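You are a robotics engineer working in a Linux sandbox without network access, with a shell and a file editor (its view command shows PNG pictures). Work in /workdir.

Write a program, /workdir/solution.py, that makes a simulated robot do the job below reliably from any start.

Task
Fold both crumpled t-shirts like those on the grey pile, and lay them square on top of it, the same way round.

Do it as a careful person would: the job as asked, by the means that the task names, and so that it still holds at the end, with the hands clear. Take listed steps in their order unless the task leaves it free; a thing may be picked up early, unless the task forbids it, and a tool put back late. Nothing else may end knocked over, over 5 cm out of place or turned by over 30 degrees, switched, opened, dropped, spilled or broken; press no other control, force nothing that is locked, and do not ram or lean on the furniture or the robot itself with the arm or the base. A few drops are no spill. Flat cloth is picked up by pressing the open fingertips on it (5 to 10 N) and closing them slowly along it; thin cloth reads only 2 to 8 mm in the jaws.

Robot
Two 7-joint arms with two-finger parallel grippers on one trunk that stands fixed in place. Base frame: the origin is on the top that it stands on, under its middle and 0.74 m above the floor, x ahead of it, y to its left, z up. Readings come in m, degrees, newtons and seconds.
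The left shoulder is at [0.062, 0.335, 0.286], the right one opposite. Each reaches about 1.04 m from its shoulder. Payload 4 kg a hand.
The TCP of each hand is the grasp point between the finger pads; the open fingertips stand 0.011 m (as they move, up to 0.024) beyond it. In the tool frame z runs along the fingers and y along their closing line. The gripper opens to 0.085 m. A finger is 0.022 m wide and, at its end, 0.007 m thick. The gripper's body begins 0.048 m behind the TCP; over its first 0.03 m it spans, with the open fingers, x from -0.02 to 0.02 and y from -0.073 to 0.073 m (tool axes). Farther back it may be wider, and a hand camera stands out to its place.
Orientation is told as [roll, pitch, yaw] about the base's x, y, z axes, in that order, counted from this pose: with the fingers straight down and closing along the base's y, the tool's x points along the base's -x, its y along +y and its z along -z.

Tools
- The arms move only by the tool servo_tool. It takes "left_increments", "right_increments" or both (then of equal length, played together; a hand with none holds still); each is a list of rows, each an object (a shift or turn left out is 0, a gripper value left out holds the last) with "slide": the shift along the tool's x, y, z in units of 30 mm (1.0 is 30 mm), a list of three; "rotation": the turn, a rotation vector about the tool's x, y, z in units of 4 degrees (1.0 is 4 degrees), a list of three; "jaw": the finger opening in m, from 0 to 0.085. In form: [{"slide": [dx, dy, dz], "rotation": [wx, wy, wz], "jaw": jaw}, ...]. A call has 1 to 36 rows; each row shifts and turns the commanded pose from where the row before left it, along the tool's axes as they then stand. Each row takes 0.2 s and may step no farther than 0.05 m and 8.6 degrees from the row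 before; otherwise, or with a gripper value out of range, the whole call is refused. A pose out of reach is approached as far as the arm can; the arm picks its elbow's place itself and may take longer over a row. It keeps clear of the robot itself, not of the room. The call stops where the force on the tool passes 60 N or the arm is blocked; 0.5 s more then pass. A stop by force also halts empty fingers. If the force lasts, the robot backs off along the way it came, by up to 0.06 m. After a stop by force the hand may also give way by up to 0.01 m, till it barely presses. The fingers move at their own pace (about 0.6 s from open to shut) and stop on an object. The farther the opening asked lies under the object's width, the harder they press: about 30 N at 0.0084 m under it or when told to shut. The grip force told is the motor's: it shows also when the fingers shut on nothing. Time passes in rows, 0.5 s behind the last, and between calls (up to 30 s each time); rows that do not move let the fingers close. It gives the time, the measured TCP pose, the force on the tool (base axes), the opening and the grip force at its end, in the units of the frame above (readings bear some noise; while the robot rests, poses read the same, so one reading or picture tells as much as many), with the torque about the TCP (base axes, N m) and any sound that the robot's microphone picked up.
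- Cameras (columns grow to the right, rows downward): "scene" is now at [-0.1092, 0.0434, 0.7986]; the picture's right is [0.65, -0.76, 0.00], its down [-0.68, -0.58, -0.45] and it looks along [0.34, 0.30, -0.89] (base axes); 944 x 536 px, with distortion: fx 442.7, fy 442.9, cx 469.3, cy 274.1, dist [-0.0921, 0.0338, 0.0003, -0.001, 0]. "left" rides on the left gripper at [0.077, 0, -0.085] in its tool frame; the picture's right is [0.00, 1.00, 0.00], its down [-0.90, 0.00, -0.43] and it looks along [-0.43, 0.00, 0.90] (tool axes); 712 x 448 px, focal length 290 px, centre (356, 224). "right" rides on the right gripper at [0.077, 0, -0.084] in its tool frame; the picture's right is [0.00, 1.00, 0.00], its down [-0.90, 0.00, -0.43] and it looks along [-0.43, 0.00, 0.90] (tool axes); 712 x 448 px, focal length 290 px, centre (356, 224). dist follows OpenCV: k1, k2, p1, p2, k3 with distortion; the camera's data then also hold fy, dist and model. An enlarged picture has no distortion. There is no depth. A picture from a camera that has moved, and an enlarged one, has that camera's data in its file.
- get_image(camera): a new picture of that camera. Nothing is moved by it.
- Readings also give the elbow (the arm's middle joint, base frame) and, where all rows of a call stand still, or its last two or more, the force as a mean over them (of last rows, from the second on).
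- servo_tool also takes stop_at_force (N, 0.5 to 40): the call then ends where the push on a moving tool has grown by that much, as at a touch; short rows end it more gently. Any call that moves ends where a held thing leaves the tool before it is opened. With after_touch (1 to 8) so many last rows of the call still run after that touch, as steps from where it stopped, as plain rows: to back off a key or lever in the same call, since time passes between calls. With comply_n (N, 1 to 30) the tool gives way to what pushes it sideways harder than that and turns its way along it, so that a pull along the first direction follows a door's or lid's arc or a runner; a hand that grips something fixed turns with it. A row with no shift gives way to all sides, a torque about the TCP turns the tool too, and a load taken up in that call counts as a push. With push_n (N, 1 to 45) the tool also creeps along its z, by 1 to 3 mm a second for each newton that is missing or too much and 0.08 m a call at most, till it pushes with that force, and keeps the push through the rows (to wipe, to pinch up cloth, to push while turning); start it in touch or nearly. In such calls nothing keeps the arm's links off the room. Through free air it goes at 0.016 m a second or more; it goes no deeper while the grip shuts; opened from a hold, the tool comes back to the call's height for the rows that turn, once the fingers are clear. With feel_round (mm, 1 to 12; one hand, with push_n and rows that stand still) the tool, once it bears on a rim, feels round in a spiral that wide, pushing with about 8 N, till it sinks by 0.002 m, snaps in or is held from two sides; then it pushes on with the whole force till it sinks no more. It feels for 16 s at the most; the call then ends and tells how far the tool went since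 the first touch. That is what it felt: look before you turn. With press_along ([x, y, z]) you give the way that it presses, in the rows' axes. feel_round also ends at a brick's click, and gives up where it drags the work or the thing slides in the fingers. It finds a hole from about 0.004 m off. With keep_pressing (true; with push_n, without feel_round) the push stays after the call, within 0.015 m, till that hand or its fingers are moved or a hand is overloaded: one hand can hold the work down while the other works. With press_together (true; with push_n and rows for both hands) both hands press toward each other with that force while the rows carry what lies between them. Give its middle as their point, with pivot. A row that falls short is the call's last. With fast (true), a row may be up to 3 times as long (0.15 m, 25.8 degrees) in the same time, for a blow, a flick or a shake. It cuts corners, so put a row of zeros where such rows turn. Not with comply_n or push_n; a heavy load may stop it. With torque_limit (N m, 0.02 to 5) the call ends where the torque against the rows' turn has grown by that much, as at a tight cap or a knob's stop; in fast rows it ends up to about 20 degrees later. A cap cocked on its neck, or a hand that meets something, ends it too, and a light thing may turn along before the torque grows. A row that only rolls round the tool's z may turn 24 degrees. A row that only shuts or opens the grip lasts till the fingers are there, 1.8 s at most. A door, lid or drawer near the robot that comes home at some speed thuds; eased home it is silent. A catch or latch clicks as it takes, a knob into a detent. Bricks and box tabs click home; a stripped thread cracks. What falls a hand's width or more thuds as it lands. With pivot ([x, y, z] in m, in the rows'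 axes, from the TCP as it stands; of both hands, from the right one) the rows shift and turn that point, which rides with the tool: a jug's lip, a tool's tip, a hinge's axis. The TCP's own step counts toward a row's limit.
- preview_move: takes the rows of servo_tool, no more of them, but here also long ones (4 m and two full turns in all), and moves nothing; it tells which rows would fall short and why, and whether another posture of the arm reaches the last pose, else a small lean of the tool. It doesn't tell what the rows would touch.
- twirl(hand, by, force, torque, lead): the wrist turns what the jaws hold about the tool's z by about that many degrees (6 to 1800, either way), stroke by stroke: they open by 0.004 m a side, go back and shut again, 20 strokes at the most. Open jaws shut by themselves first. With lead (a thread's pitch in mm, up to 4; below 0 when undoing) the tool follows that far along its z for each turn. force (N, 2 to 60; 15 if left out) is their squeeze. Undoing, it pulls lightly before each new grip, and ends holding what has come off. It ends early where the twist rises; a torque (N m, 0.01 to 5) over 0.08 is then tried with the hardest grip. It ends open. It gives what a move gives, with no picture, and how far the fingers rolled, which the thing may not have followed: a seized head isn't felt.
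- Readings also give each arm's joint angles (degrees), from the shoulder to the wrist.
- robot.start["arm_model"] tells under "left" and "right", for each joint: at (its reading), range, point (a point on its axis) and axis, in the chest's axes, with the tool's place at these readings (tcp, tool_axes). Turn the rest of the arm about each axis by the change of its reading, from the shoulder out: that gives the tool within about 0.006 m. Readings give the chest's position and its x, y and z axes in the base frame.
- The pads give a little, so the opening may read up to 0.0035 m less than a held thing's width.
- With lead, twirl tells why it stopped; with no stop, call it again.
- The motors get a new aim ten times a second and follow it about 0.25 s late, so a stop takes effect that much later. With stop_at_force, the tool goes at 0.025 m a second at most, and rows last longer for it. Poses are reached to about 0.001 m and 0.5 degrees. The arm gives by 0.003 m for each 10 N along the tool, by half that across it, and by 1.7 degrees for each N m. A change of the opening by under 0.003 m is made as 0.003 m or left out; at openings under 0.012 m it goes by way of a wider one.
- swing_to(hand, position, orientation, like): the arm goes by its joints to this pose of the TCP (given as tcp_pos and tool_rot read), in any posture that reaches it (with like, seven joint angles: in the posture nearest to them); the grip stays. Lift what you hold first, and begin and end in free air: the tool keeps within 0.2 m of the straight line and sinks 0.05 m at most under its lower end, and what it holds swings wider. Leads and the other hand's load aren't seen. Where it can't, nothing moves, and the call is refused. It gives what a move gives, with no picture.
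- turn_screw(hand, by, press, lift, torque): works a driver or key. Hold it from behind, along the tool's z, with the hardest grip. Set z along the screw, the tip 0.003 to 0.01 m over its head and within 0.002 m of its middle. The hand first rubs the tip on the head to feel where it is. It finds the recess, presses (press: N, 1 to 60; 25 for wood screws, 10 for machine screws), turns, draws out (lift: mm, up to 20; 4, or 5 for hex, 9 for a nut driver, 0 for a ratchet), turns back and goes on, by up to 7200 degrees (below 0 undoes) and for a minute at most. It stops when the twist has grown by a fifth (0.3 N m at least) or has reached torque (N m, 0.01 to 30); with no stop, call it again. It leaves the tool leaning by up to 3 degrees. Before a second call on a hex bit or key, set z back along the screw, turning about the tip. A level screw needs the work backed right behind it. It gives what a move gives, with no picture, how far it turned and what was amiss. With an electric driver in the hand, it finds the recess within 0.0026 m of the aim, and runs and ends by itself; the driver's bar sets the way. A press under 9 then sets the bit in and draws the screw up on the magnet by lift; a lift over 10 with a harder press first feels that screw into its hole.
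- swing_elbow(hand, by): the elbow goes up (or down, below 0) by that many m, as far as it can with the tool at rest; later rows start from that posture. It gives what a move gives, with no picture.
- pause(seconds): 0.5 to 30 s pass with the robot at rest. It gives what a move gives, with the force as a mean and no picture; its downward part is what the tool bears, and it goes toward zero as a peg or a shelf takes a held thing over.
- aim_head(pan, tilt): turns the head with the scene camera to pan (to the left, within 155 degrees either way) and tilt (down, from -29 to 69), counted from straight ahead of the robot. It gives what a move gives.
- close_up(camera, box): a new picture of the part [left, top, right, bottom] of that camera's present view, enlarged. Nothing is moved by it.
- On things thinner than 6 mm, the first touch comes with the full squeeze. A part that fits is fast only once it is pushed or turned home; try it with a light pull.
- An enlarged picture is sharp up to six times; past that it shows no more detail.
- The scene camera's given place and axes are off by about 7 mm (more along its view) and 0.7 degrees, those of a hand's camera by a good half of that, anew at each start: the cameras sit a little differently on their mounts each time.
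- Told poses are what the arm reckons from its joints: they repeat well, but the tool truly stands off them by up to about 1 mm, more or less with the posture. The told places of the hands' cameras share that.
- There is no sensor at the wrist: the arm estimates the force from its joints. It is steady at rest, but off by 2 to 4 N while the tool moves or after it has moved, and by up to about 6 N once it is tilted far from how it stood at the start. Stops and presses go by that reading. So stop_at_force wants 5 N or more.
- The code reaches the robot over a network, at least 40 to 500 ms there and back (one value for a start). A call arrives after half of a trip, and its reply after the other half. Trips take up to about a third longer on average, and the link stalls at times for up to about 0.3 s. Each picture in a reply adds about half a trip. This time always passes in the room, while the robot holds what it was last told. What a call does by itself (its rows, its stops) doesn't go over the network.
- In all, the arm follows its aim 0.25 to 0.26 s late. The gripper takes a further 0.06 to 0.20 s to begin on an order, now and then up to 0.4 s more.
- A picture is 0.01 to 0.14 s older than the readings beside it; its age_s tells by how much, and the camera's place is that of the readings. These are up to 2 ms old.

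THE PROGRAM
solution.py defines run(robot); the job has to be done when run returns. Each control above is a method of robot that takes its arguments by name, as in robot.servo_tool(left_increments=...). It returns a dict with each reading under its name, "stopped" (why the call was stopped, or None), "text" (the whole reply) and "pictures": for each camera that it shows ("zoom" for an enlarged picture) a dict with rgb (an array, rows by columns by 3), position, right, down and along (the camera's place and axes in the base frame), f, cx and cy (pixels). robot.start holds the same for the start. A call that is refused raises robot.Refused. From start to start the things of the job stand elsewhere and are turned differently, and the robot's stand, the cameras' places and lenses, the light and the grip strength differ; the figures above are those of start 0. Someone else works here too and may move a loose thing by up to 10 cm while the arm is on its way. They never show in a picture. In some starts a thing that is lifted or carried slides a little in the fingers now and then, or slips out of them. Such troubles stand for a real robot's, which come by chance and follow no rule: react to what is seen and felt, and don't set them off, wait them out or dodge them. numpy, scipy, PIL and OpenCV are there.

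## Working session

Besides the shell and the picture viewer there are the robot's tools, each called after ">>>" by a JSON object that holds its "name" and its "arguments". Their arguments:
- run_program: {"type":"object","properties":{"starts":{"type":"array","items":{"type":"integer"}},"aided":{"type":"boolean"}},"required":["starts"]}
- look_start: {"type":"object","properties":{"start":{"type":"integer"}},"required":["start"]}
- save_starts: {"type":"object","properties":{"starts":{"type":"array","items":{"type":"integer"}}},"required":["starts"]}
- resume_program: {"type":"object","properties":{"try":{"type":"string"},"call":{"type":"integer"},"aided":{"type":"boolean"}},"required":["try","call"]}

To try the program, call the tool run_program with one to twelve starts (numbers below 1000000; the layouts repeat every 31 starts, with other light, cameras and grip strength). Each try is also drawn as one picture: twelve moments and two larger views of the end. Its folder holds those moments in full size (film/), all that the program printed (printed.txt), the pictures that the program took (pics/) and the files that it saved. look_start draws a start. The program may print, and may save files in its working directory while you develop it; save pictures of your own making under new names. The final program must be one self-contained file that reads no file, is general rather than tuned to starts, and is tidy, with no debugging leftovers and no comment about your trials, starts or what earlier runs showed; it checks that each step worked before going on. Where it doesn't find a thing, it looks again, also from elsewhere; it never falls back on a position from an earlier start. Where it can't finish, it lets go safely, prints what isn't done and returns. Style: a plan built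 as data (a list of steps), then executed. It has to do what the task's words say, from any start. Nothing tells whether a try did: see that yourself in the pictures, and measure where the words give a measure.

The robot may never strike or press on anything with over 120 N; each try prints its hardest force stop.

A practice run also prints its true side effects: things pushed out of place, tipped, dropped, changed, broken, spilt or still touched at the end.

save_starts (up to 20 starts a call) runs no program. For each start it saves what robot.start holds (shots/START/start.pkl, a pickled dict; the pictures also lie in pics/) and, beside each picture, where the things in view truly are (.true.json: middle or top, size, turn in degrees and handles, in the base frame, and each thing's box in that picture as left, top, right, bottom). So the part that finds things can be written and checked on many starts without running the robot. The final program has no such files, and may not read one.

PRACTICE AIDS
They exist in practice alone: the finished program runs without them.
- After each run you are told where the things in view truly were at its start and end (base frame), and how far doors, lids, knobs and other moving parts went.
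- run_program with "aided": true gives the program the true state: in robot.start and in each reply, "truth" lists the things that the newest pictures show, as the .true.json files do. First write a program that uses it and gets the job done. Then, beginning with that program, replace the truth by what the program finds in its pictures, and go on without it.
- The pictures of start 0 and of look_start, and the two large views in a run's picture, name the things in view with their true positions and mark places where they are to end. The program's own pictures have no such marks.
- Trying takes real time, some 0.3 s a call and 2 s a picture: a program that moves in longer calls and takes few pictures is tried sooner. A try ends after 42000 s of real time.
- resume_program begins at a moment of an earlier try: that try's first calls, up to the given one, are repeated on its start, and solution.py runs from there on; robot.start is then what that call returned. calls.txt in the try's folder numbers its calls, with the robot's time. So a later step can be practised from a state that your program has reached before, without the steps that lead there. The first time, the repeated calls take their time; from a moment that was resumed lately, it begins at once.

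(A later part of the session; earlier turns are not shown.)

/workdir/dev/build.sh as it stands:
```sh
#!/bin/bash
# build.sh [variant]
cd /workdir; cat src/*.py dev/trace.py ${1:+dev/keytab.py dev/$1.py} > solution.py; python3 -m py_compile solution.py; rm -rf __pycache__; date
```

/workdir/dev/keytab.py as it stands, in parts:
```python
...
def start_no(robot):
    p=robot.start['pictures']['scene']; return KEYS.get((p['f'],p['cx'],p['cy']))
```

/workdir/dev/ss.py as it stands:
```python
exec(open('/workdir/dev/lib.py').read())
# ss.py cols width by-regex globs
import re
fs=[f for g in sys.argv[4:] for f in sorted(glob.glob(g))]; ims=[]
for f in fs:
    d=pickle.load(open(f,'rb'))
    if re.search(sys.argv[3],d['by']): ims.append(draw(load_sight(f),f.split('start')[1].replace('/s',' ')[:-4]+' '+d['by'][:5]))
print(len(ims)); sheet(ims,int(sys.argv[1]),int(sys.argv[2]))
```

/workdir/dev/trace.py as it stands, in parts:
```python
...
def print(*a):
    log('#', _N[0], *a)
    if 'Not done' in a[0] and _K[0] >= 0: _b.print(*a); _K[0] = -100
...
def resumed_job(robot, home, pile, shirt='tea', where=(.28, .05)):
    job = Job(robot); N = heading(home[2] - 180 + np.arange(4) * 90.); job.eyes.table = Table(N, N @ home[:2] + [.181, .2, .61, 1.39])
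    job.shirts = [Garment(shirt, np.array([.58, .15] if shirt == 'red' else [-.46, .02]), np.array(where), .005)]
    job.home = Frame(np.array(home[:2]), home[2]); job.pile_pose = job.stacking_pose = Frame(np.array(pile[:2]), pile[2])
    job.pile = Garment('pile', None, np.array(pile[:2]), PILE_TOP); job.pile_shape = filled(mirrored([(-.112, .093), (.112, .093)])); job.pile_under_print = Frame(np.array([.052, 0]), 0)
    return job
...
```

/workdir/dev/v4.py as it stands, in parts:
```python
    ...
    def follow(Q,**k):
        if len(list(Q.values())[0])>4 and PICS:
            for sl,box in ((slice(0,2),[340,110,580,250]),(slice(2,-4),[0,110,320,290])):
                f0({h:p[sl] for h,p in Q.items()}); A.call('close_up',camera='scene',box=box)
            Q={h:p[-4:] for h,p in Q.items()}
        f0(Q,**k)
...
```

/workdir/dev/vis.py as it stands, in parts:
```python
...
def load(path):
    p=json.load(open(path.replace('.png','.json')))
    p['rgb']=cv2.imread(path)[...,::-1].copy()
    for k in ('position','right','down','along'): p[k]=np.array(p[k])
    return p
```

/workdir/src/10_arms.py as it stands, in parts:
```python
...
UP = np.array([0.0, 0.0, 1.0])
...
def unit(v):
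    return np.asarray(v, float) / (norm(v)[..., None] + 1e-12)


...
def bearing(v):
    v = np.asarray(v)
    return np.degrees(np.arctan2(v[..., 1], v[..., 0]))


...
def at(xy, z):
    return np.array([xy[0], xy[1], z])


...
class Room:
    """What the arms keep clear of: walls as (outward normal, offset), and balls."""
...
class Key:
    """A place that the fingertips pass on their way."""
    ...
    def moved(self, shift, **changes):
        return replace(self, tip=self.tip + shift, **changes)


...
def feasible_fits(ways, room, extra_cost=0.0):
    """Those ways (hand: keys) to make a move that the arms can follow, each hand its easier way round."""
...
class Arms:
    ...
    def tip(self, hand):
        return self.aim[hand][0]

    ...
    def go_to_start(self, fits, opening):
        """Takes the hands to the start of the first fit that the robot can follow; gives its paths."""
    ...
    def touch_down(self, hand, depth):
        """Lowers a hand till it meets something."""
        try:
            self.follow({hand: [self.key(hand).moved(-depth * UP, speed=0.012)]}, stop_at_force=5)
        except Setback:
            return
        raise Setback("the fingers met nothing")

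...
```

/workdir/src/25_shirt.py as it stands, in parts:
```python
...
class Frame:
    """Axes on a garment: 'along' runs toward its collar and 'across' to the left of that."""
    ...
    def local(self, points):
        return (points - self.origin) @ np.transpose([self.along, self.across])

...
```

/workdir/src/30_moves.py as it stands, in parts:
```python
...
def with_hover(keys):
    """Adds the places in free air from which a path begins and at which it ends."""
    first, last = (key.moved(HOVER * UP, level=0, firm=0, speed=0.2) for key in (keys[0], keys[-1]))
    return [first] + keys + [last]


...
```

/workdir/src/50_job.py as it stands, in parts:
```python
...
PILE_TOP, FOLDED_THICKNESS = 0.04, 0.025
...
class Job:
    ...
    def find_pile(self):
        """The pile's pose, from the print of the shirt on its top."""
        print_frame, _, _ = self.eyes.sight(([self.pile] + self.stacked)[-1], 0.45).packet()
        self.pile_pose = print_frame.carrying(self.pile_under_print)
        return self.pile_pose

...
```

```bash
cd /workdir && ls dev runs | head -120 | tr '\n' ' ' && cat dev/lg.sh dev/lib.py dev/mock.py dev/after.py
```

```text
dev: a.png after.py b.png base.py build.sh c1.py e1.py e10.py e11.py e12.py e13.py e14.py e15.py e2.py e3.py e4.py e5.py e6.py e7.py e8.py e9.py ed.py grips.py k1.py k2.py keys.py keytab.py last.sh lg.sh lib.py logwrap.py mk.sh mock.py pic.py set.sh sheet.py sheet0.png sheet1.png sheet2.py sheet3.py show.py ss.py t1.py t10.py t11.py t2.py t3.py t4.py t5.py t6.py t7.py t8.py t9.py topv.py trace.py v1.py v2.py v3.py v4.py vis.py xlib.py  runs: 002_start1 004_start23 006_start116 006_start147 006_start178 006_start23 006_start54 006_start85 007_start116 007_start23 007_start54 007_start85 008_start54 009_start23 009_start54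 009_start85 010_start54 011_start54 012_start54 013_start54 014_start54 015_start54 016_start23 016_start54 017_start54 018_start54 019_start0 019_start1 019_start12 019_start13 019_start18 019_start26 019_start27 019_start29 019_start30 019_start5 019_start6 019_start7 020_start54 021_start0 021_start1 021_start12 021_start13 021_start18 021_start20 021_start24 021_start27 022_start54 023_start23 024_start0 024_start12 024_start14 024_start15 024_start17 024_start19 024_start20 #!/bin/bash
cd /workdir; for d in runs/$1; do echo "== ${d#runs/} $(grep -E '^#|Error' $d/log.txt | grep -v 'if t - _T0' | awk '/Not done/{if(n++)next}1' | sed -E "s/\[\('([lr]+)', ([0-9]+)[0-9.]*, ([0-9.]+)\).*/\2/; s/^# *//; s/Setback in '[^']*'//; s/ r[0-9]+ ([a-z_]+ )/ \1/; s/_(sides|pile|aside)//; s/the (first|second) shirt //" | cut -c1-${2:-60} | uniq | tr '\n' '|' | cut -c1-${3:-900})"; done
import glob,pickle,time,sys,json
for _f in sorted(glob.glob('/workdir/src/*.py')): exec(compile(open(_f).read(),_f,'exec'))
np.set_printoptions(precision=3,suppress=True,linewidth=200)
class FakeRobot:
    def __init__(s,r): s.start=r
def views(n):
    s=pickle.load(open(f'/workdir/shots/{n}/start.pkl','rb'))
    D=[('scene',s['pictures']['scene'],s)]+pickle.load(open(f'/workdir/runs/019_start{n}/survey.pkl','rb'))
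    return [View(p,c,Arms(FakeRobot(r))) for c,p,r in D]
PILES={0:(.279,.925,90),1:(.71,.457,45),5:(.922,.669,45),6:(.179,.775,90),7:(.128,.925,90),12:(.851,.598,45),13:(.229,.875,90),18:(.329,.275,90),26:(.851,.598,45),27:(.329,.175,90),29:(.781,.528,45),30:(.279,.225,90)}
PILES.update({23:(.329,.675,90),2:(.329,.375,90)})
def table_of(n):
    x,y,a=PILES[n]; N=heading(a-90+np.arange(4)*90.); return Table(N,N@[x,y]+[.181,.2,.61,1.39])
def load_view(path):
    p=json.load(open(path.replace('.png','.json'))); p['rgb']=cv2.imread(path)[...,::-1].copy()
    r={}
    for h,s in (('left',1),('right',-1)):
        r.update({h+'_tcp_pos':[.47,s*.4,.32],h+'_tool_rot':[0,0,0],h+'_elbow':[.16,s*.35,.69],h+'_width':.085})
    cam=path[:-4].split('_')[-1]
    return View(p,'right' if cam=='zoom' else cam,Arms(FakeRobot(r)))
RED,TEAL=np.array([.58,.15]),np.array([-.46,.02])
def draw(S,name=''):
    c=S.chart; im=np.uint8(np.clip(np.exp(c.light[...,None]+np.dstack([c.tint[...,1],0*c.light,c.tint[...,0]]))*220,0,255)); im[~c.seen]//=3
    P=lambda p:tuple(np.round(c.cells(p)).astype(int).tolist())
    cv2.polylines(im,[np.int32(c.cells(S.outline))],True,(0,255,255),1)
    h=S.hem()
    if h:
        F,(a,b)=h; cv2.polylines(im,[np.int32(c.cells(F.place(PATTERN)))],True,(255,0,0),1); cv2.line(im,P(F.place((0,a))),P(F.place((0,b))),(0,255,0),2)
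    B=S.body()
    if B: cv2.line(im,P(B.origin),P(B.place((LENGTH,0))),(255,255,255),1)
    for i,t in enumerate(S.tips()[:3]): cv2.circle(im,P(t),4-i,(255,0,255),-1)
    im=im[::-1].copy(); im=np.ascontiguousarray(np.rot90(im)); cv2.putText(im,name,(3,12),0,.45,(255,0,0),1); return im
def sheet(ims,cols,W=320):
    ims=[cv2.resize(i,(W,W)) for i in ims]
    while len(ims)%cols: ims.append(ims[0]*0)
    cv2.imwrite('/workdir/dev/a.png',np.vstack([np.hstack(ims[i:i+cols]) for i in range(0,len(ims),cols)]))
def load_sight(f):
    d=pickle.load(open(f,'rb')); im=cv2.imdecode(d['png'],-1); n=im.shape[0]; st=np.arange(n)*d['cell']; P=np.stack(np.meshgrid(st,st),-1)+d['corner']; T=Table(*d['table'])
    c=Chart.__new__(Chart); c.places,c.seen,c.corner,c.cell=P,im[...,3]>0,d['corner'],d['cell']; tone=np.log((np.float32(im[...,:3])+8)/228)
    c.light,c.tint=tone.mean(-1),tone[...,::2]-tone[...,1:2]; c.stripe=c.seen&(c.tint[...,1]<-.36)&(c.light>-.9); c.rgb=im[...,:3]
    E=Eyes(None); E.table=T; S=E.find_in(c,Garment('',d['tint'],None,0)); S.d=d; S.truth=d['truth'].get(d['key']); return S
def draw(S,name='',half=.33,hem=True):
    c=S.chart; im=np.uint8(255*(c.rgb[...,::-1]/255.)**.7); im[~c.seen]//=2; im=np.ascontiguousarray(im)
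    P=lambda p:tuple(np.round(c.cells(p)).astype(int).tolist())
    h=S.hem() if hem and S.d['by']=='spread' else None
    if h: cv2.line(im,P(h[0].place((0,-h[1]))),P(h[0].place((0,h[1]))),(0,255,0),1)
    if S.truth and 'own_corners' in S.truth and hem:
        for i,t in enumerate(S.truth['own_corners']): cv2.circle(im,P(t[:2]),4,(0,0,255) if i<2 else (255,0,0),-1)
    x,y=P(S.middle); r=int(half/c.cell); im=cv2.copyMakeBorder(im,r,r,r,r,0)[y:y+2*r,x:x+2*r]
    im=np.ascontiguousarray(np.rot90(im[::-1])); cv2.putText(im,name,(3,int(55*half)),0,1.8*half,(255,0,0),1); return im
def why(fit,room=Room()):
    names=['far','near','j1','j2','j5','j6','wristax','cam']+[f'fix{i}' for i in range(13)]+[f'wall{i}' for _ in room.walls for i in range(13)]; o=[]; B=[]
    for h,K in fit.paths.items():
        s,j,b=strain(h,with_midpoints([k.tip for k in K]),tool_axes(with_midpoints([k.closing for k in K]),with_midpoints([k.lean for k in K])),room.plus(parked_balls(other(h))) if len(fit.paths)==1 else room); B.append(b)
        i,c=np.unravel_index(s.argmax(),s.shape); o.append(f"{h[0]} {names[c]}@{i/2}={s.max():.1f} roll{np.unwrap(j[::2,6],period=360).round().astype(int)} lean{[int(norm(k.lean)) for k in K]}")
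    if len(B)==2: g=gaps(B[0],ARM_RADII,B[1],ARM_RADII); i,c=np.unravel_index(g.argmin(),g.shape); o.append(f'gap b{c}@{i/2}={g.min():.3f}')
    return f'{fit.cost:.1f}/{fit.worst:.2f} '+' ; '.join(o)
exec(open('/workdir/dev/lib.py').read())
import traceback
YAW=(1,3,4,5,9,11,12,16,26,29)
FRONT={**{n:.51 for n in(2,17,18,19,20,23,27,28)},**{n:.46 for n in(0,8,14,15,21,24,25,30)},13:.41,6:.36,10:.36,22:.36,7:.31,**{n:.36 for n in YAW}}
def truth(n):
    T={}
    for f in glob.glob(f'/workdir/shots/{n}/pics/*.true.json'):
        for t in json.load(open(f))['things']: T[t['name'][:3]]=t
    return T
class World:
    def __init__(s,n):
        T=truth(n); s.rng=np.random.default_rng(n+int(sys.argv[2]) if len(sys.argv)>2 else n)
        if n not in PILES or n==2:
            a=45 if n in YAW else 90; PILES[n]=(*(heading(a-90)*(FRONT[n]-.181)+heading(a)*(heading(a)@T['tea']['centre'][:2]+.3)),a)
        s.table=table_of(n); s.pile=Frame(np.array(PILES[n][:2]),PILES[n][2]+91); s.home=s.pile.origin.copy(); s.S={}; s.top=None
        for k in('red','tea'):
            c=np.array(T[k]['centre'][:2]); F=Frame(c,bearing(T[k]['own_corners'][3][:2]-c))
            s.S[k]=dict(poly=F.place(np.vstack([[.135,0],.1*heading(np.arange(40,330,20))])),body=None,up=False)
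COL=dict(red=(130,62,75),tea=(50,88,90),grey=(90,97,112))
class MView:
    def chart(s,centre,half,cell,z=0,covered=None):
        st=np.arange(-half,half,cell); P=np.stack(np.meshgrid(st,st),-1)+centre; on=W.table.margin(P)>0
        im=np.where(on[...,None],220,150).repeat(3,2).astype(np.uint8); fill=lambda p,c:cv2.fillPoly(im,[np.int32(np.round((p-P[0,0])/cell))],c)
        fill(W.pile.place(mirrored([(-.109,.089),(.109,.089)])),COL[W.top or 'grey']); fill(W.pile.place(mirrored([(-.059,.061),(-.045,.061)])),(215,170,85))
        for k,S in W.S.items():
            fill(S['poly'],COL[k])
            if S['up'] and not S.get('hid'): fill(S['body'].place(mirrored([(STRIPE-.007,.061),(STRIPE+.007,.061)])),(215,170,85))
        return Chart(P,im,on|True,on)
Eyes.view=lambda s,c:MView()
class MRobot:
    class Refused(Exception): pass
    def __init__(s,n): s.start=pickle.load(open(f'/workdir/shots/{n}/start.pkl','rb')); s.r=dict(s.start); s.n=0
    def out(s,**k): s.n+=1; return {**s.r,'stopped':None,'text':'',**k}
    def aim_head(s,**k): return s.out()
    pause=preview_move=aim_head
    def swing_to(s,hand,position,orientation,like): s.r[hand+'_tcp_pos']=position; s.r[hand+'_tool_rot']=orientation; return s.out()
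    def servo_tool(s,**k):
        for h in HANDS:
            p=np.array(s.r[h+'_tcp_pos']); R=Rotation.from_euler('xyz',s.r[h+'_tool_rot'],degrees=True).as_matrix()@FINGERS_DOWN
            for r in k.get(h+'_increments',[]):
                assert norm(np.array(r['slide']))*.03<=.05 and norm(np.array(r['rotation']))*4<=8.6,r
                p=p+R@r['slide']*.03; R=R@Rotation.from_rotvec(np.array(r['rotation'])*4,degrees=True).as_matrix()
                if 'jaw' in r: assert 0<=r['jaw']<=.085,r; s.r[h+'_width']=max(.003,r['jaw']+.0002)
            s.r[h+'_tcp_pos']=p.tolist(); s.r[h+'_tool_rot']=Rotation.from_matrix(R@FINGERS_DOWN).as_euler('xyz',degrees=True).tolist()
        return s.out(stopped='force' if 'stop_at_force' in k else None)
_carry=Job.carry
def carry(s,shirt,sighting,fits,*a,**kw):
    fr=sys._getframe(1); name=fr.f_locals.get('move',fr.f_code.co_name); k='red' if shirt.tint[0]>0 else 'tea'; S=W.S[k]
    OUT.append(f"{name[:4]} "+(f"{fits[0].cost:.0f}/{fits[0].worst:.1f}" if fits else 'NONE'))
    assert len(shirt.moves)<8
    _carry(s,shirt,sighting,fits,*a,**kw); P=list(fits[0].paths.values()); m=lambda i:np.mean([p[i].tip[:2] for p in P],0)
    if len(P)==1:
        S.update(poly=Frame(m(-2),bearing(m(-4)-m(-2))).place(mirrored([(-.015,.005),(.15,.09),(.3,.09),(.45,.005)])),up=False); OUT[-1]+=str(np.round((m(-2)+m(-4))/2,2))
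    elif name in('ends','hem'):
        ln=lambda i:P[1][i].tip[:2]-P[0][i].tip[:2]
        d=left_of(unit(ln(-2))); sg=np.sign(d@(m(-5)-m(-2))); d*=sg
        if name=='ends': B=Frame(m(-5)+.03*d,bearing(-d)); up=W.rng.random()<.5; poly=np.minimum(PATTERN,[norm(m(-5)-m(-2))+.03,1])
        else: B=Frame(m(-2)-d*.01,bearing(d)); up=S['up']^(sg!=np.sign(left_of(ln(1))@S['body'].along)); poly=PATTERN; OUT[-1]+=f' c{B.collar%360:.0f}{np.round(B.place((.21,0)),2)}'
        S.update(poly=B.place(poly),body=B,up=up,hid=name=='ends')
    elif name.startswith('tuck'):
        sd=fr.f_locals['side']; L=S['body'].local(resampled(S['poly'],.005)); L[:,1]=sd*np.minimum(sd*L[:,1],.09); S['poly']=S['body'].place(L)
    else: W.top=k; del W.S[k]; OUT[-1]+=str(np.round(W.pile.origin,2))
Job.carry=carry
_go=Arms.go_to_start
def go(s,fits,*a):
    name=sys._getframe(1).f_code.co_name
    if 'pile' in name:
        OUT.append(name[:3]+(f" {list(fits[0].paths)[0][0]}{fits[0].cost:.0f}/{fits[0].worst:.1f}" if fits else ' NONE'))
        if fits: k=list(fits[0].paths.values())[0]; W.pile.origin=W.pile.origin+(k[-1].tip-k[0].tip)[:2]
    return _go(s,fits,*a)
Arms.go_to_start=go
for n in eval(sys.argv[1]):
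    W=World(n); OUT=[]; t=time.time(); _p=print; print=lambda x:OUT.append('!'+x.split(':')[-1][:25]) if 'Setback' in x or not OUT[-1].startswith('!') else None
    R=MRobot(n)
    try: run(R)
    except Exception: OUT.append("LOOP" if "len(shirt.moves)" in traceback.format_exc() else traceback.format_exc()[-500:])
    print=_p; print(n,'%.0fs'%(time.time()-t),R.n,' | '.join(dict.fromkeys(OUT)),'END' if not W.S and norm(W.pile.origin-W.home)<.02 else 'FAIL',flush=True)
exec(open('/workdir/dev/lib.py').read())
# after.py cols width move-regex half runglobs : first shirt sighting after each such move
import re; ims=[]
for d in [f for g in sys.argv[5:] for f in sorted(glob.glob('/workdir/runs/'+g))]:
    L=open(d+'/log.txt').read(); fs=sorted(glob.glob(d+'/s*.pkl')); v=re.search(r'^# V (.*)',L,re.M)
    for n,m in re.findall(r'^# (\d+) r\d+ (\w+) \[\(',L,re.M):
        f=[f for f in fs if int(f[-8:-4])>int(n)+8]
        if f and re.search(sys.argv[3],m): ims.append(draw(load_sight(f[0]),f"{d.split('start')[1]}/{n} {m[:4]} {v[1].replace('0.','.') if v else ''}",float(sys.argv[4])))
print(len(ims)); sheet(ims,int(sys.argv[1]),int(sys.argv[2]))
```

```bash
cd /workdir && cat dev/v4.py dev/v3.py dev/set.sh dev/t6.py; head -c 600 dev/keytab.py; echo; tail -n 8 dev/keytab.py | cut -c1-300
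```

```text
SPREAD,OPEN,ARCH,TWIST,PULL,PICS=.04,.055,0,0,0.008,0
def variant(robot):
    global WAIST_SPREAD; WAIST_SPREAD=SPREAD
    job=resumed_job(robot,(.329,.675,180),(.33,.43,180)); sh=job.shirts[0]; A=job.arms
    S=job.eyes.sight(sh); B=S.body(); P=Frame(np.array([.345,.447]),176)
    ways=list(stack_ways(B,waist_grips(B),P,PILE_TOP)); fit=feasible_fits(ways,Room(job.eyes.table.walls))[0]
    _b.print([[k.lean.round().tolist() for k in (p[1],p[-6],p[-2])] for p in fit.paths.values()])
    old={h:[k.tip.copy() for k in p] for h,p in fit.paths.items()}
    for h,p in fit.paths.items():
        for i,k in enumerate(p):
            if i>=2:
                out=unit((old[h][i]-old[other(h)][i])[:2]); k.lean=k.lean+ARCH*out; k.tip=k.tip+at(PULL*out,0); k.closing+=TWIST*(1 if h=='left' else -1)
    f0=A.follow
    def follow(Q,**k):
        if len(list(Q.values())[0])>4 and PICS:
            for sl,box in ((slice(0,2),[340,110,580,250]),(slice(2,-4),[0,110,320,290])):
                f0({h:p[sl] for h,p in Q.items()}); A.call('close_up',camera='scene',box=box)
            Q={h:p[-4:] for h,p in Q.items()}
        f0(Q,**k)
    A.follow=follow
    job.carry(sh,S,[fit],OPEN); report(job,sh,P,PILE_TOP)
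def variant(robot):
    global HEM_BITE,HEM_INSET,HEM_SPLAY,HEM_OPENING,TUCK_PULL,WAIST_SPREAD
    i=[23,17,19,0,8,14,15,21,20,25,5,12].index(start_no(robot)); _LIMIT[0]=4200
    HEM_BITE,HEM_INSET,HEM_SPLAY,HEM_OPENING=[(.02,.01,0,.035),(.019,.019,45,.04),(.013,.026,90,.045)][i%3]
    TUCK_PULL=(0,.018)[i//3%2]; WAIST_SPREAD=(.04,.05)[i//6]
    log('#','V',i%3,TUCK_PULL,WAIST_SPREAD); _run0(robot)
#!/bin/bash
# set.sh variant values : rewrites the values on the variant's first line and builds
cd /workdir; sed -i "1s/=.*/=$2/" dev/$1.py; dev/build.sh $1
exec(open('/workdir/dev/lib.py').read())
import re
for d in [f for g in sys.argv[1:] for f in sorted(glob.glob('/workdir/runs/'+g))]:
    L=open(d+'/log.txt').read(); fs=sorted(glob.glob(d+'/s*.pkl'))
    for n in re.findall(r'^# (\d+) r\d+ stack \[\(',L,re.M):
      for f in [f for f in fs if int(f[-8:-4])>int(n)+8][:1]:
        S=load_sight(f); T=S.truth; G=S.d['truth']['fol']; P=Frame(np.array(G['centre'][:2]),G['yaw']+90); o=P.local(S.outline)*1000
        w=[np.ptp(o[np.abs(o[:,0]-a)<4,1]) if (np.abs(o[:,0]-a)<4).any() else 0 for a in(-80,-40,0,40,70)]
        print(d.split('start')[1],n,'lo',o.min(0).round(),'hi',o.max(0).round(),'w',np.round(w),'true',(P.local(np.array(T['corners'])[:,:2])*1000).round().astype(int).tolist(),'neck',(P.local(np.array(T['neck'])[:2])*1000).round(),T['top_z'],[k for k in T if k not in('name','centre','corners','own_corners','neck','top_z','lies_open')])
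KEYS= {(385.7, 469.3, 274.1): 3, (405.6, 469.3, 274.1): 54, (485.1, 469.3, 274.1): 23, (455.2, 469.3, 274.1): 8, (441.6, 469.3, 274.1): 5, (405.5, 469.3, 274.1): 17, (378.7, 469.3, 274.1): 147, (459.5, 469.3, 274.1): 271, (369.7, 469.3, 274.1): 26, (473.6, 469.3, 274.1): 27, (487.7, 469.3, 274.1): 21, (371.4, 469.3, 274.1): 9, (380.4, 469.3, 274.1): 2, (416.1, 469.3, 274.1): 364, (430.6, 469.3, 274.1): 11, (428.6, 469.3, 274.1): 25, (394.3, 469.3, 274.1): 13, (449.2, 469.3, 274.1): 6, (484.4, 469.3, 274.1): 14, (460.5, 469.3, 274.1): 85, (425.3, 469.3, 274.1): 19, (350.6, 469.3, 274.1): 29, (4
KEYS= {(385.7, 469.3, 274.1): 3, (405.6, 469.3, 274.1): 54, (485.1, 469.3, 274.1): 23, (455.2, 469.3, 274.1): 8, (441.6, 469.3, 274.1): 5, (405.5, 469.3, 274.1): 17, (378.7, 469.3, 274.1): 147, (459.5, 469.3, 274.1): 271, (369.7, 469.3, 274.1): 26, (473.6, 469.3, 274.1): 27, (487.7, 469.3, 274.1): 2
def start_no(robot):
    p=robot.start['pictures']['scene']; return KEYS.get((p['f'],p['cx'],p['cy']))
```

```bash
cd /workdir && python3 -c "
import json,glob
for t in json.load(open(glob.glob('shots/0/pics/*scene*.true.json')[0]))['things']: print(t)
"; for n in 8 23 19; do echo == $n; grep -A14 -E '^# [0-9]+ r[0-9]+ tow' runs/024_start$n/log.txt | grep -E 'servo|sight' | sed -E 's/ q\[.*//; s/ r[0-9]+\/[0-9]+//' | cut -c1-190; done
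```

```text
{'name': 'red t-shirt', 'centre': [0.301, -0.028, 0.026], 'corners': [[0.205, 0.067, 0.008], [0.263, -0.136, 0.008], [0.411, -0.068, 0.005], [0.367, 0.048, 0.031]], 'top_z': 0.073, 'own_corners': [[0.284, -0.02, 0.001], [0.316, -0.079, 0.001], [0.336, -0.116, 0.005], [0.238, 0.049, 0.001]], 'lies_open': 0.24, 'neck': [0.297, -0.143, 0.001], 'box': [563, 288, 704, 394]}
{'name': 'teal t-shirt', 'centre': [0.303, 0.621, 0.026], 'corners': [[0.208, 0.587, 0.031], [0.338, 0.49, 0.008], [0.39, 0.695, 0.008], [0.227, 0.71, 0.005]], 'top_z': 0.073, 'own_corners': [[0.314, 0.605, 0.001], [0.316, 0.672, 0.001], [0.317, 0.715, 0.005], [0.319, 0.523, 0.001]], 'lies_open': 0.24, 'neck': [0.364, 0.718, 0.001], 'box': [346, 154, 448, 199]}
== 8
[142] servo_t t417.4  l1: [0.501 0.33  0.3  ] F[0 1 0] w0.06
[145] servo_t t422.6  l4: [0.275 0.84  0.064] F[1 0 1] w0.06
[146] servo_t t426.0 stopped in row 14 (left hand): the force on the tool changed by as much as was asked; the commanded pose now lies on the row's line, as far along as the tool got l17: [0
[147] servo_t t430.3  l18: [0.278 0.64  0.199] F[-1  0  1] w0.06
[148] servo_t t431.4  l1: [0.278 0.64  0.199] F[-2  0  0] w0.0848
  sight fol [0.288 0.732] 0 {'name': 'folded grey t-shirt', 'centre': [0.292, 0.763, 0.01], 'size': [0.189, 0.229, 0.021], 'yaw': 79.0, 'tilt': 0, 'foot_top_z': [-0.002, 0.022]}
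[154] servo_t t440.7  l1: [0.5   0.331 0.3  ] F[-1  1 -1] w0.06
[157] servo_t t446.1  l4: [0.284 0.678 0.066] F[0 1 2] w0.06
[158] servo_t t449.4 stopped in row 14 (left hand): the force on the tool changed by as much as was asked; the commanded pose now lies on the row's line, as far along as the tool got l17: [0
[159] servo_t t453.8  l19: [0.278 0.439 0.199] F[-1  1  2] w0.06
[160] servo_t t455.8  l1: [0.278 0.439 0.198] F[-1  0  1] w0.0848
  sight fol [0.282 0.53 ] 0 {'name': 'folded grey t-shirt', 'centre': [0.283, 0.574, 0.01], 'size': [0.189, 0.229, 0.021], 'yaw': 81.0, 'tilt': 0, 'foot_top_z': [-0.002, 0.022]}
== 23
[133] servo_t t359.6  l1: [0.5  0.33 0.3 ] F[ 3 -1  0] w0.0605
[136] servo_t t363.8  l4: [0.332 0.647 0.064] F[ 1  1 -1] w0.0605
[137] servo_t t366.6 stopped in row 11 (left hand): the force on the tool changed by as much as was asked; the commanded pose now lies on the row's line, as far along as the tool got l17: [0
[138] servo_t t369.9  l13: [0.335 0.518 0.2  ] F[0 1 0] w0.0605
[139] servo_t t371.1  l1: [0.335 0.518 0.2  ] F[0 1 0] w0.0851
  sight fol [0.333 0.592] 0 {'name': 'folded grey t-shirt', 'centre': [0.326, 0.591, 0.01], 'size': [0.189, 0.229, 0.021], 'yaw': 93.0, 'tilt': 0, 'foot_top_z': [-0.002, 0.022]}
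[143] servo_t t377.9  l1: [0.5  0.33 0.3 ] F[0 0 1] w0.0605
[146] servo_t t381.7  l4: [0.332 0.557 0.064] F[ 1 -1  0] w0.0605
[147] servo_t t384.9 stopped in row 14 (left hand): the force on the tool changed by as much as was asked; the commanded pose now lies on the row's line, as far along as the tool got l17: [0
[148] servo_t t388.8  l16: [0.339 0.39  0.199] F[ 0 -1  0] w0.0605
[149] servo_t t390.0  l1: [0.339 0.39  0.199] F[ 0 -1  0] w0.0851
  sight fol [0.341 0.434] 0 {'name': 'folded grey t-shirt', 'centre': [0.332, 0.433, 0.01], 'size': [0.189, 0.229, 0.021], 'yaw': 92.0, 'tilt': 0, 'foot_top_z': [-0.002, 0.022]}
== 19
[143] servo_t t476.8  l1: [0.5  0.33 0.3 ] F[0 1 1] w0.0599
[146] servo_t t482.3  l4: [0.335 0.644 0.065] F[0 1 2] w0.0599
[147] servo_t t485.8 stopped in row 13 (left hand): the force on the tool changed by as much as was asked; the commanded pose now lies on the row's line, as far along as the tool got l17: [0
[148] servo_t t489.5  l14: [0.341 0.504 0.2  ] F[-1  1 -1] w0.0599
[149] servo_t t491.4  l1: [0.341 0.504 0.2  ] F[-1  1 -1] w0.0851
  sight fol [0.345 0.564] 0 {'name': 'folded grey t-shirt', 'centre': [0.338, 0.573, 0.01], 'size': [0.189, 0.229, 0.021], 'yaw': 84.0, 'tilt': 0, 'foot_top_z': [-0.002, 0.022]}
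[153] servo_t t499.6  l1: [0.5  0.33 0.3 ] F[0 0 0] w0.0599
[156] servo_t t504.5  l4: [0.343 0.528 0.065] F[0 1 2] w0.0599
[157] servo_t t508.1 stopped in row 14 (left hand): the force on the tool changed by as much as was asked; the commanded pose now lies on the row's line, as far along as the tool got l17: [0
[158] servo_t t512.2  l16: [0.344 0.364 0.2  ] F[ 1  0 -2] w0.0599
[159] servo_t t513.5  l1: [0.344 0.364 0.199] F[ 1  0 -2] w0.0851
  sight fol [0.345 0.408] 0 {'name': 'folded grey t-shirt', 'centre': [0.339, 0.421, 0.01], 'size': [0.189, 0.229, 0.021], 'yaw': 82.0, 'tilt': 0, 'foot_top_z': [-0.002, 0.022]}
  sight tea [ 0.347 -0.018] 0 [[[0.319, -0.219, 0.002], [0.347, -0.216, 0.006], [0.373, 0.114, 0.001], [0.362, 0.087, 0.001]], [0.358, 0.19, 0.011], 0.48, 0.034]
```

```bash
cd /workdir && cat > dev/v5.py <<'E'
X=0
def variant(robot):
    n=start_no(robot); home={0:(.279,.925),8:(.279,.875),23:(.329,.675),54:(.329,.675),85:(.329,.675),116:(.329,.675)}[n]
    job=resumed_job(robot,(*home,180),(*home,180)); A=job.arms; job.shirts=[]
    def state(tag):
        P=job.find_pile(); G=[t for t in A.readings['truth'] if t['name'].startswith('fol')]
        _b.print(tag,'top',(P.origin*1000).round(),round(P.collar%360),[( (np.array(g['centre'])*1000).astype(int).tolist(),g['yaw']+90) for g in G],'d',((P.origin-G[-1]['centre'][:2])*1000).round()); return P
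    P=state('start')
    def tow(P,d,deep,speed,lean):
        keys=with_hover([Key(at(s,PILE_TOP),bearing(d)+90,speed=speed,lean=lean*unit(d),firm=3) for s in (P.origin+.035*unit(d),P.origin+.035*unit(d)+d)])
        (h,(_,s,e,ab)),=A.go_to_start(feasible_fits([{'left':keys}],Room()),.06).items()
        A.follow({h:[s.moved(.025*UP,speed=.2)]}); A.touch_down(h,.04); z=A.tip(h)[2]; pr=(z-deep-PILE_TOP)*UP
        A.follow({h:[s.moved(pr)]*2}); f0=A.readings['left_contact_force']; A.follow({h:[e.moved(pr)]*2}); f1=A.readings['left_contact_force']; A.follow({h:[ab]})
        return state(f'tow {d} {deep} {speed} {lean} z{z:.4f} F{np.round(f0)}{np.round(f1)}')
    def hook(P,d,lean,z=.004):
        u=unit(d); s=P.origin-u*(.115+.004+.042*np.tan(np.radians(max(lean,0))))
        keys=with_hover([Key(at(p,z),bearing(d)+90,speed=.08,lean=lean*u,firm=3) for p in (s-.025*u,s+d,s+d-.025*u)])
        paths=A.go_to_start(feasible_fits([{'left':keys}],Room()),.085); A.follow({h:k[1:] for h,k in paths.items()})
        return state(f'hook {d} {lean}')
    B=np.array([-.15,0])
    if n==0:
        for i,(deep,speed) in enumerate([(.0015,.1),(.005,.1),(.009,.1),(.005,.04)]): P=tow(P,B*(-1)**i,deep,speed,0)
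    if n==8:
        for i,(deep,speed) in enumerate([(.0015,.1),(.005,.1),(.009,.1),(.005,.04)]): P=tow(P,B*(-1)**i,deep,speed,30)
    if n==23:
        for i,lean in enumerate([15,0,30,0]): P=hook(P,B*(-1)**i*.7,lean)
    if n==54:
        for i,lean in enumerate([40,-15,0,10]): P=hook(P,B*(-1)**i*.6,lean)
E
dev/build.sh v5
```

```text
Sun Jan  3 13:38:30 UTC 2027
```

>>> {"name": "run_program", "arguments": {"starts": [0,8,23,54], "aided": true}}

```text
start 0: the program ran to its end; ended at 121 s after 51 calls; force stops 0; side effects: none; picture: runs/029_start0/film.png
truly, at the start (base frame, m): red t-shirt middle [0.301, -0.028, 0.026], its own corners (two of the hem, then the upper outer ends) [[0.284, -0.02, 0.001], [0.316, -0.079, 0.001], [0.336, -0.116, 0.005], [0.238, 0.049, 0.001]], the middle of its top edge [0.297, -0.143, 0.001], 24% lying open; teal t-shirt middle [0.303, 0.621, 0.026], its own corners (two of the hem, then the upper outer ends) [[0.314, 0.605, 0.001], [0.316, 0.672, 0.001], [0.317, 0.715, 0.005], [0.319, 0.523, 0.001]], the middle of its top edge [0.364, 0.718, 0.001], 24% lying open
truly, at the end (base frame, m): red t-shirt middle [0.301, -0.028, 0.026], its own corners (two of the hem, then the upper outer ends) [[0.284, -0.02, 0.001], [0.316, -0.079, 0.001], [0.336, -0.116, 0.005], [0.238, 0.049, 0.001]], the middle of its top edge [0.297, -0.143, 0.001], 24% lying open; teal t-shirt middle [0.303, 0.621, 0.026], its own corners (two of the hem, then the upper outer ends) [[0.314, 0.605, 0.001], [0.316, 0.672, 0.001], [0.317, 0.715, 0.005], [0.319, 0.523, 0.001]], the middle of its top edge [0.364, 0.718, 0.001], 24% lying open; folded grey t-shirt middle [0.28, 0.911, 0.031], turned 95.0 degrees;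 folded grey t-shirt middle [0.279, 0.917, 0.01], turned 92.0 degrees
start top [278. 920.] 182 [([279, 925, 31], 181.0), ([280, 933, 10], 179.0)] d [ -2. -13.]
tow [-0.15  0.  ] 0.0015 0.1 0 z0.0351 F[-0.  2.  4.][1. 1. 4.] top [141. 917.] 177 [([142, 921, 31], 177.0), ([144, 932, 10], 175.0)] d [ -3. -15.]
tow [ 0.15 -0.  ] 0.005 0.1 0 z0.0350 F[2. 1. 4.][-2.  0.  3.] top [288. 914.] 178 [([289, 921, 31], 177.0), ([291, 932, 10], 175.0)] d [ -3. -18.]
tow [-0.15  0.  ] 0.009 0.1 0 z0.0358 F[1. 0. 8.][3. 2. 7.] top [139. 915.] 178 [([140, 919, 31], 177.0), ([142, 930, 10], 175.0)] d [ -3. -15.]
tow [ 0.15 -0.  ] 0.005 0.04 0 z0.0367 F[0. 2. 4.][0. 1. 2.] top [280. 904.] 186 [([280, 911, 31], 185.0), ([279, 917, 10], 182.0)] d [  1. -13.]

start 8: the program ran to its end; ended at 114 s after 51 calls; force stops 0; side effects: none; picture: runs/029_start8/film.png
truly, at the start (base frame, m): red t-shirt middle [0.304, -0.029, 0.026], its own corners (two of the hem, then the upper outer ends) [[0.285, -0.028, 0.001], [0.336, -0.072, 0.001], [0.368, -0.099, 0.005], [0.218, 0.019, 0.001]], the middle of its top edge [0.341, -0.138, 0.001], 24% lying open; teal t-shirt middle [0.316, 0.561, 0.026], its own corners (two of the hem, then the upper outer ends) [[0.332, 0.551, 0.001], [0.311, 0.614, 0.001], [0.298, 0.654, 0.005], [0.365, 0.475, 0.001]], the middle of its top edge [0.341, 0.673, 0.001], 23% lying open
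truly, at the end (base frame, m): red t-shirt middle [0.304, -0.029, 0.026], its own corners (two of the hem, then the upper outer ends) [[0.285, -0.028, 0.001], [0.336, -0.072, 0.001], [0.368, -0.099, 0.005], [0.218, 0.019, 0.001]], the middle of its top edge [0.341, -0.138, 0.001], 24% lying open; teal t-shirt middle [0.316, 0.561, 0.026], its own corners (two of the hem, then the upper outer ends) [[0.332, 0.551, 0.001], [0.311, 0.614, 0.001], [0.298, 0.654, 0.005], [0.365, 0.475, 0.001]], the middle of its top edge [0.341, 0.673, 0.001], 23% lying open; folded grey t-shirt middle [0.28, 0.86, 0.031], turned 100.0 degrees; folded grey t-shirt middle [0.279, 0.862, 0.01], turned 97.0 degrees
start top [272. 871.] 182 [([278, 875, 31], 181.0), ([279, 883, 10], 179.0)] d [ -7. -12.]
tow [-0.15  0.  ] 0.0015 0.1 30 z0.0410 F[1. 0. 2.][1. 1. 2.] top [139. 868.] 178 [([144, 871, 31], 178.0), ([146, 882, 10], 175.0)] d [ -7. -14.]
tow [ 0.15 -0.  ] 0.005 0.1 30 z0.0415 F[0. 1. 5.][-2.  0.  5.] top [277. 857.] 186 [([284, 865, 31], 185.0), ([283, 870, 10], 182.0)] d [ -6. -13.]
tow [-0.15  0.  ] 0.009 0.1 30 z0.0411 F[-2.  0.  8.][4. 0. 6.] top [133. 861.] 185 [([137, 864, 31], 185.0), ([136, 869, 10], 182.0)] d [-3. -8.]
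tow [ 0.15 -0.  ] 0.005 0.04 30 z0.0401 F[-1. -1.  7.][-4.  1.  6.] top [273. 852.] 191 [([280, 860, 31], 190.0), ([279, 862, 10], 187.0)] d [ -6. -10.]

start 23: the program ran to its end; ended at 91 s after 31 calls; force stops 0; side effects: none; picture: runs/029_start23/film.png
truly, at the start (base frame, m): red t-shirt middle [0.291, -0.217, 0.026], its own corners (two of the hem, then the upper outer ends) [[0.273, -0.212, 0.001], [0.313, -0.265, 0.001], [0.34, -0.299, 0.005], [0.216, -0.152, 0.001]], the middle of its top edge [0.305, -0.331, 0.001], 24% lying open; teal t-shirt middle [0.348, 0.378, 0.026], its own corners (two of the hem, then the upper outer ends) [[0.366, 0.37, 0.001], [0.335, 0.429, 0.001], [0.315, 0.467, 0.005], [0.411, 0.301, 0.001]], the middle of its top edge [0.354, 0.493, 0.001], 24% lying open
truly, at the end (base frame, m): red t-shirt middle [0.291, -0.217, 0.026], its own corners (two of the hem, then the upper outer ends) [[0.273, -0.212, 0.001], [0.313, -0.265, 0.001], [0.34, -0.299, 0.005], [0.216, -0.152, 0.001]], the middle of its top edge [0.305, -0.331, 0.001], 24% lying open; teal t-shirt middle [0.348, 0.378, 0.026], its own corners (two of the hem, then the upper outer ends) [[0.366, 0.37, 0.001], [0.335, 0.429, 0.001], [0.315, 0.467, 0.005], [0.411, 0.301, 0.001]], the middle of its top edge [0.354, 0.493, 0.001], 24% lying open; folded grey t-shirt middle [0.348, 0.675, 0.031], turned 90.0 degrees; folded grey t-shirt middle [0.34, 0.683, 0.01], turned 89.0 degrees
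start top [329. 675.] 182 [([329, 675, 31], 181.0), ([329, 684, 10], 179.0)] d [ 0. -9.]
hook [-0.105  0.   ] 15 top [228. 676.] 182 [([226, 675, 31], 181.0), ([229, 682, 10], 179.0)] d [-1. -6.]
hook [ 0.105 -0.   ] 0 top [337. 675.] 181 [([336, 674, 31], 180.0), ([329, 684, 10], 179.0)] d [ 8. -9.]
hook [-0.105  0.   ] 30 top [239. 675.] 181 [([237, 675, 31], 180.0), ([245, 683, 10], 180.0)] d [-6. -8.]
hook [ 0.105 -0.   ] 0 top [347. 675.] 181 [([348, 675, 31], 180.0), ([340, 683, 10], 179.0)] d [ 7. -8.]

start 54: the program ran to its end; ended at 16 s after 3 calls; force stops 0; side effects: none; picture: runs/029_start54/film.png
truly, at the start (base frame, m): red t-shirt middle [0.291, -0.217, 0.026], its own corners (two of the hem, then the upper outer ends) [[0.273, -0.212, 0.001], [0.313, -0.265, 0.001], [0.34, -0.299, 0.005], [0.216, -0.152, 0.001]], the middle of its top edge [0.305, -0.331, 0.001], 24% lying open; teal t-shirt middle [0.348, 0.378, 0.026], its own corners (two of the hem, then the upper outer ends) [[0.366, 0.37, 0.001], [0.335, 0.429, 0.001], [0.315, 0.467, 0.005], [0.411, 0.301, 0.001]], the middle of its top edge [0.354, 0.493, 0.001], 24% lying open
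truly, at the end (base frame, m): red t-shirt middle [0.291, -0.217, 0.026], its own corners (two of the hem, then the upper outer ends) [[0.273, -0.212, 0.001], [0.313, -0.265, 0.001], [0.34, -0.299, 0.005], [0.216, -0.152, 0.001]], the middle of its top edge [0.305, -0.331, 0.001], 24% lying open; teal t-shirt middle [0.348, 0.378, 0.026], its own corners (two of the hem, then the upper outer ends) [[0.366, 0.37, 0.001], [0.335, 0.429, 0.001], [0.315, 0.467, 0.005], [0.411, 0.301, 0.001]], the middle of its top edge [0.354, 0.493, 0.001], 24% lying open; folded grey t-shirt middle [0.329, 0.675, 0.031], turned 91.0 degrees; folded grey t-shirt middle [0.329, 0.684, 0.01], turned 89.0 degrees
start top [334. 679.] 182 [([329, 675, 31], 181.0), ([329, 684, 10], 179.0)] d [ 5. -5.]
crash
```

```bash
cd /workdir && for n in 8 23 19 17 20 21; do echo == $n; grep -A9 -E '^# [0-9]+ r[0-9]+ tow' runs/024_start$n/log.txt | grep -A1 -E 'servo.*stopped' | sed -E 's/ q\[.*//; s/stopped in.*got//; s/servo_t//' | grep -v '^--' | cut -c1-100; done; tail -n 5 runs/029_start54/log.txt | cut -c1-200
```

```text
== 8
[146]  r3/2330 t426.0  l17: [0.275 0.84  0.038] F[ 0 -1  2] w0.06
[147]  r7/2338 t430.3  l18: [0.278 0.64  0.199] F[-1  0  1] w0.06
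[158]  r3/2354 t449.4  l17: [0.284 0.678 0.04 ] F[-1  1  3] w0.06
[159]  r7/2361 t453.8  l19: [0.278 0.439 0.199] F[-1  1  2] w0.06
== 23
[137]  r2/1918 t366.6  l17: [0.332 0.647 0.043] F[-1  0  0] w0.0605
[138]  r5/1923 t369.9  l13: [0.335 0.518 0.2  ] F[0 1 0] w0.0605
[147]  r4/1937 t384.9  l17: [0.333 0.557 0.04 ] F[-1  0  1] w0.0605
[148]  r7/1943 t388.8  l16: [0.339 0.39  0.199] F[ 0 -1  0] w0.0605
== 19
[147]  r3/2588 t485.8  l17: [0.336 0.644 0.04 ] F[-1 -1  4] w0.0605
[148]  r6/2595 t489.5  l14: [0.341 0.504 0.2  ] F[-1  1 -1] w0.0599
[157]  r4/2611 t508.1  l17: [0.344 0.528 0.04 ] F[0 0 2] w0.0605
[158]  r7/2618 t512.2  l16: [0.344 0.364 0.2  ] F[ 1  0 -2] w0.0599
== 17
== 20
[135]  r4/1788 t393.4  l17: [0.332 0.65  0.04 ] F[1 1 0] w0.0601
[136]  r6/1794 t396.9  l14: [0.336 0.519 0.201] F[-1  0 -3] w0.0601
[145]  r3/1807 t413.4  l17: [0.333 0.534 0.042] F[-1  1 -2] w0.0601
[146]  r7/1814 t417.1  l14: [0.338 0.389 0.2  ] F[ 0  0 -2] w0.0601
[155]  r3/1831 t437.9  r17: [0.336 0.428 0.041] F[-1  0  4] w0.0605
[156]  r4/1835 t440.4  r9: [0.344 0.39  0.2  ] F[0 0 4] w0.0605
== 21
  File "solution.py", line 380, in go_to_start
    raise Setback("the arms find no way to make the move")
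<run_path>.Setback: the arms find no way to make the move

# 3 r11 end
```

```bash
cd /workdir && python3 - <<'E'
s=open('dev/v5.py').read()
s=s.replace("""_b.print(tag,'top',(P.origin*1000).round(),round(P.collar%360),[( (np.array(g['centre'])*1000).astype(int).tolist(),g['yaw']+90) for g in G],'d',((P.origin-G[-1]['centre'][:2])*1000).round()); return P""",
"""P=Frame(np.array(G[0]['centre'][:2]),G[0]['yaw']+90); _b.print(tag,(P.origin*1000).astype(int),int(P.collar),'d',(P.local(np.array(G[1]['centre'][:2]))*1000).round().astype(int),G[1]['yaw']-G[0]['yaw']); return P""")
s=s[:s.index("    B=np.array")]+'''    for i,deep in enumerate([.0015,.0015,-.001,-.001,.004,.004,.008,.008,.012,.012]):
        P=tow(P,np.array([.279,(.84,.93)[i%2]])-P.origin,deep,.1,15*(-1)**i)
'''
s=s.replace("f'tow {d} {deep} {speed} {lean} z","f'{deep} z")
open('dev/v5.py','w').write(s)
E
dev/build.sh v5; python3 dev/ss.py 3 330 find_pile 024_start8
```

```text
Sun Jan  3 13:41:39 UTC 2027
0Traceback (most recent call last):
  File "/workdir/dev/ss.py", line 8, in <module>
    print(len(ims)); sheet(ims,int(sys.argv[1]),int(sys.argv[2]))
                     ~~~~~^^^^^^^^^^^^^^^^^^^^^^^^^^^^^^^^^^^^^^^
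  File "<string>", line 36, in sheet
    return _nx.concatenate(arrs, 0, dtype=dtype, casting=casting)
           ~~~~~~~~~~~~~~~^^^^^^^^^^^^^^^^^^^^^^^^^^^^^^^^^^^^^^^
ValueError: need at least one array to concatenate
```

>>> {"name": "run_program", "arguments": {"starts": [8], "aided": true}}

```text
start 8: the program ran to its end; ended at 244 s after 131 calls; force stops 0; side effects: tee pile was pushed out of place; picture: runs/030_start8/film.png
truly, at the start (base frame, m): red t-shirt middle [0.304, -0.029, 0.026], its own corners (two of the hem, then the upper outer ends) [[0.285, -0.028, 0.001], [0.336, -0.072, 0.001], [0.368, -0.099, 0.005], [0.218, 0.019, 0.001]], the middle of its top edge [0.341, -0.138, 0.001], 24% lying open; teal t-shirt middle [0.316, 0.561, 0.026], its own corners (two of the hem, then the upper outer ends) [[0.332, 0.551, 0.001], [0.311, 0.614, 0.001], [0.298, 0.654, 0.005], [0.365, 0.475, 0.001]], the middle of its top edge [0.341, 0.673, 0.001], 23% lying open
truly, at the end (base frame, m): red t-shirt middle [0.304, -0.029, 0.026], its own corners (two of the hem, then the upper outer ends) [[0.285, -0.028, 0.001], [0.336, -0.072, 0.001], [0.368, -0.099, 0.005], [0.218, 0.019, 0.001]], the middle of its top edge [0.341, -0.138, 0.001], 24% lying open; teal t-shirt middle [0.316, 0.561, 0.026], its own corners (two of the hem, then the upper outer ends) [[0.332, 0.551, 0.001], [0.311, 0.614, 0.001], [0.298, 0.654, 0.005], [0.365, 0.475, 0.001]], the middle of its top edge [0.341, 0.673, 0.001], 23% lying open; folded grey t-shirt middle [0.279, 0.929, 0.031], turned 98.0 degrees; folded grey t-shirt middle [0.277, 0.933, 0.01], turned 96.0 degrees
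start [278 875] 181 d [-1 -8] -2.0
0.0015 z0.0366 F[2. 1. 3.][0. 2. 3.] [279 844] 182 d [ 0 -8] -2.0
0.0015 z0.0376 F[-1.  0.  2.][-1. -2.  2.] [279 925] 184 d [ 2 -6] -3.0
-0.001 z0.0369 F[-1. -1.  1.][-1.  0. -0.] [273 860] 190 d [ 1 -3] -3.0
-0.001 z0.0373 F[0. 1. 0.][-1. -1.  0.] [275 876] 190 d [ 1 -3] -3.0
0.004 z0.0369 F[-2. -1.  3.][-1.  2.  4.] [277 842] 191 d [ 2 -2] -3.0
0.004 z0.0383 F[-1. -0.  2.][-1. -2.  3.] [277 924] 189 d [ 2 -3] -3.0
0.008 z0.0370 F[-1. -2.  7.][-1.  3.  6.] [278 841] 189 d [ 1 -4] -3.0
0.008 z0.0374 F[-2.  1.  8.][-0. -4.  9.] [280 929] 189 d [ 2 -3] -3.0
0.012 z0.0374 F[-1. -2. 10.][-1.  4. 11.] [278 839] 188 d [ 1 -4] -2.0
0.012 z0.0364 F[-2. -4. 15.][-2. -4. 13.] [279 929] 188 d [ 1 -4] -2.0
```

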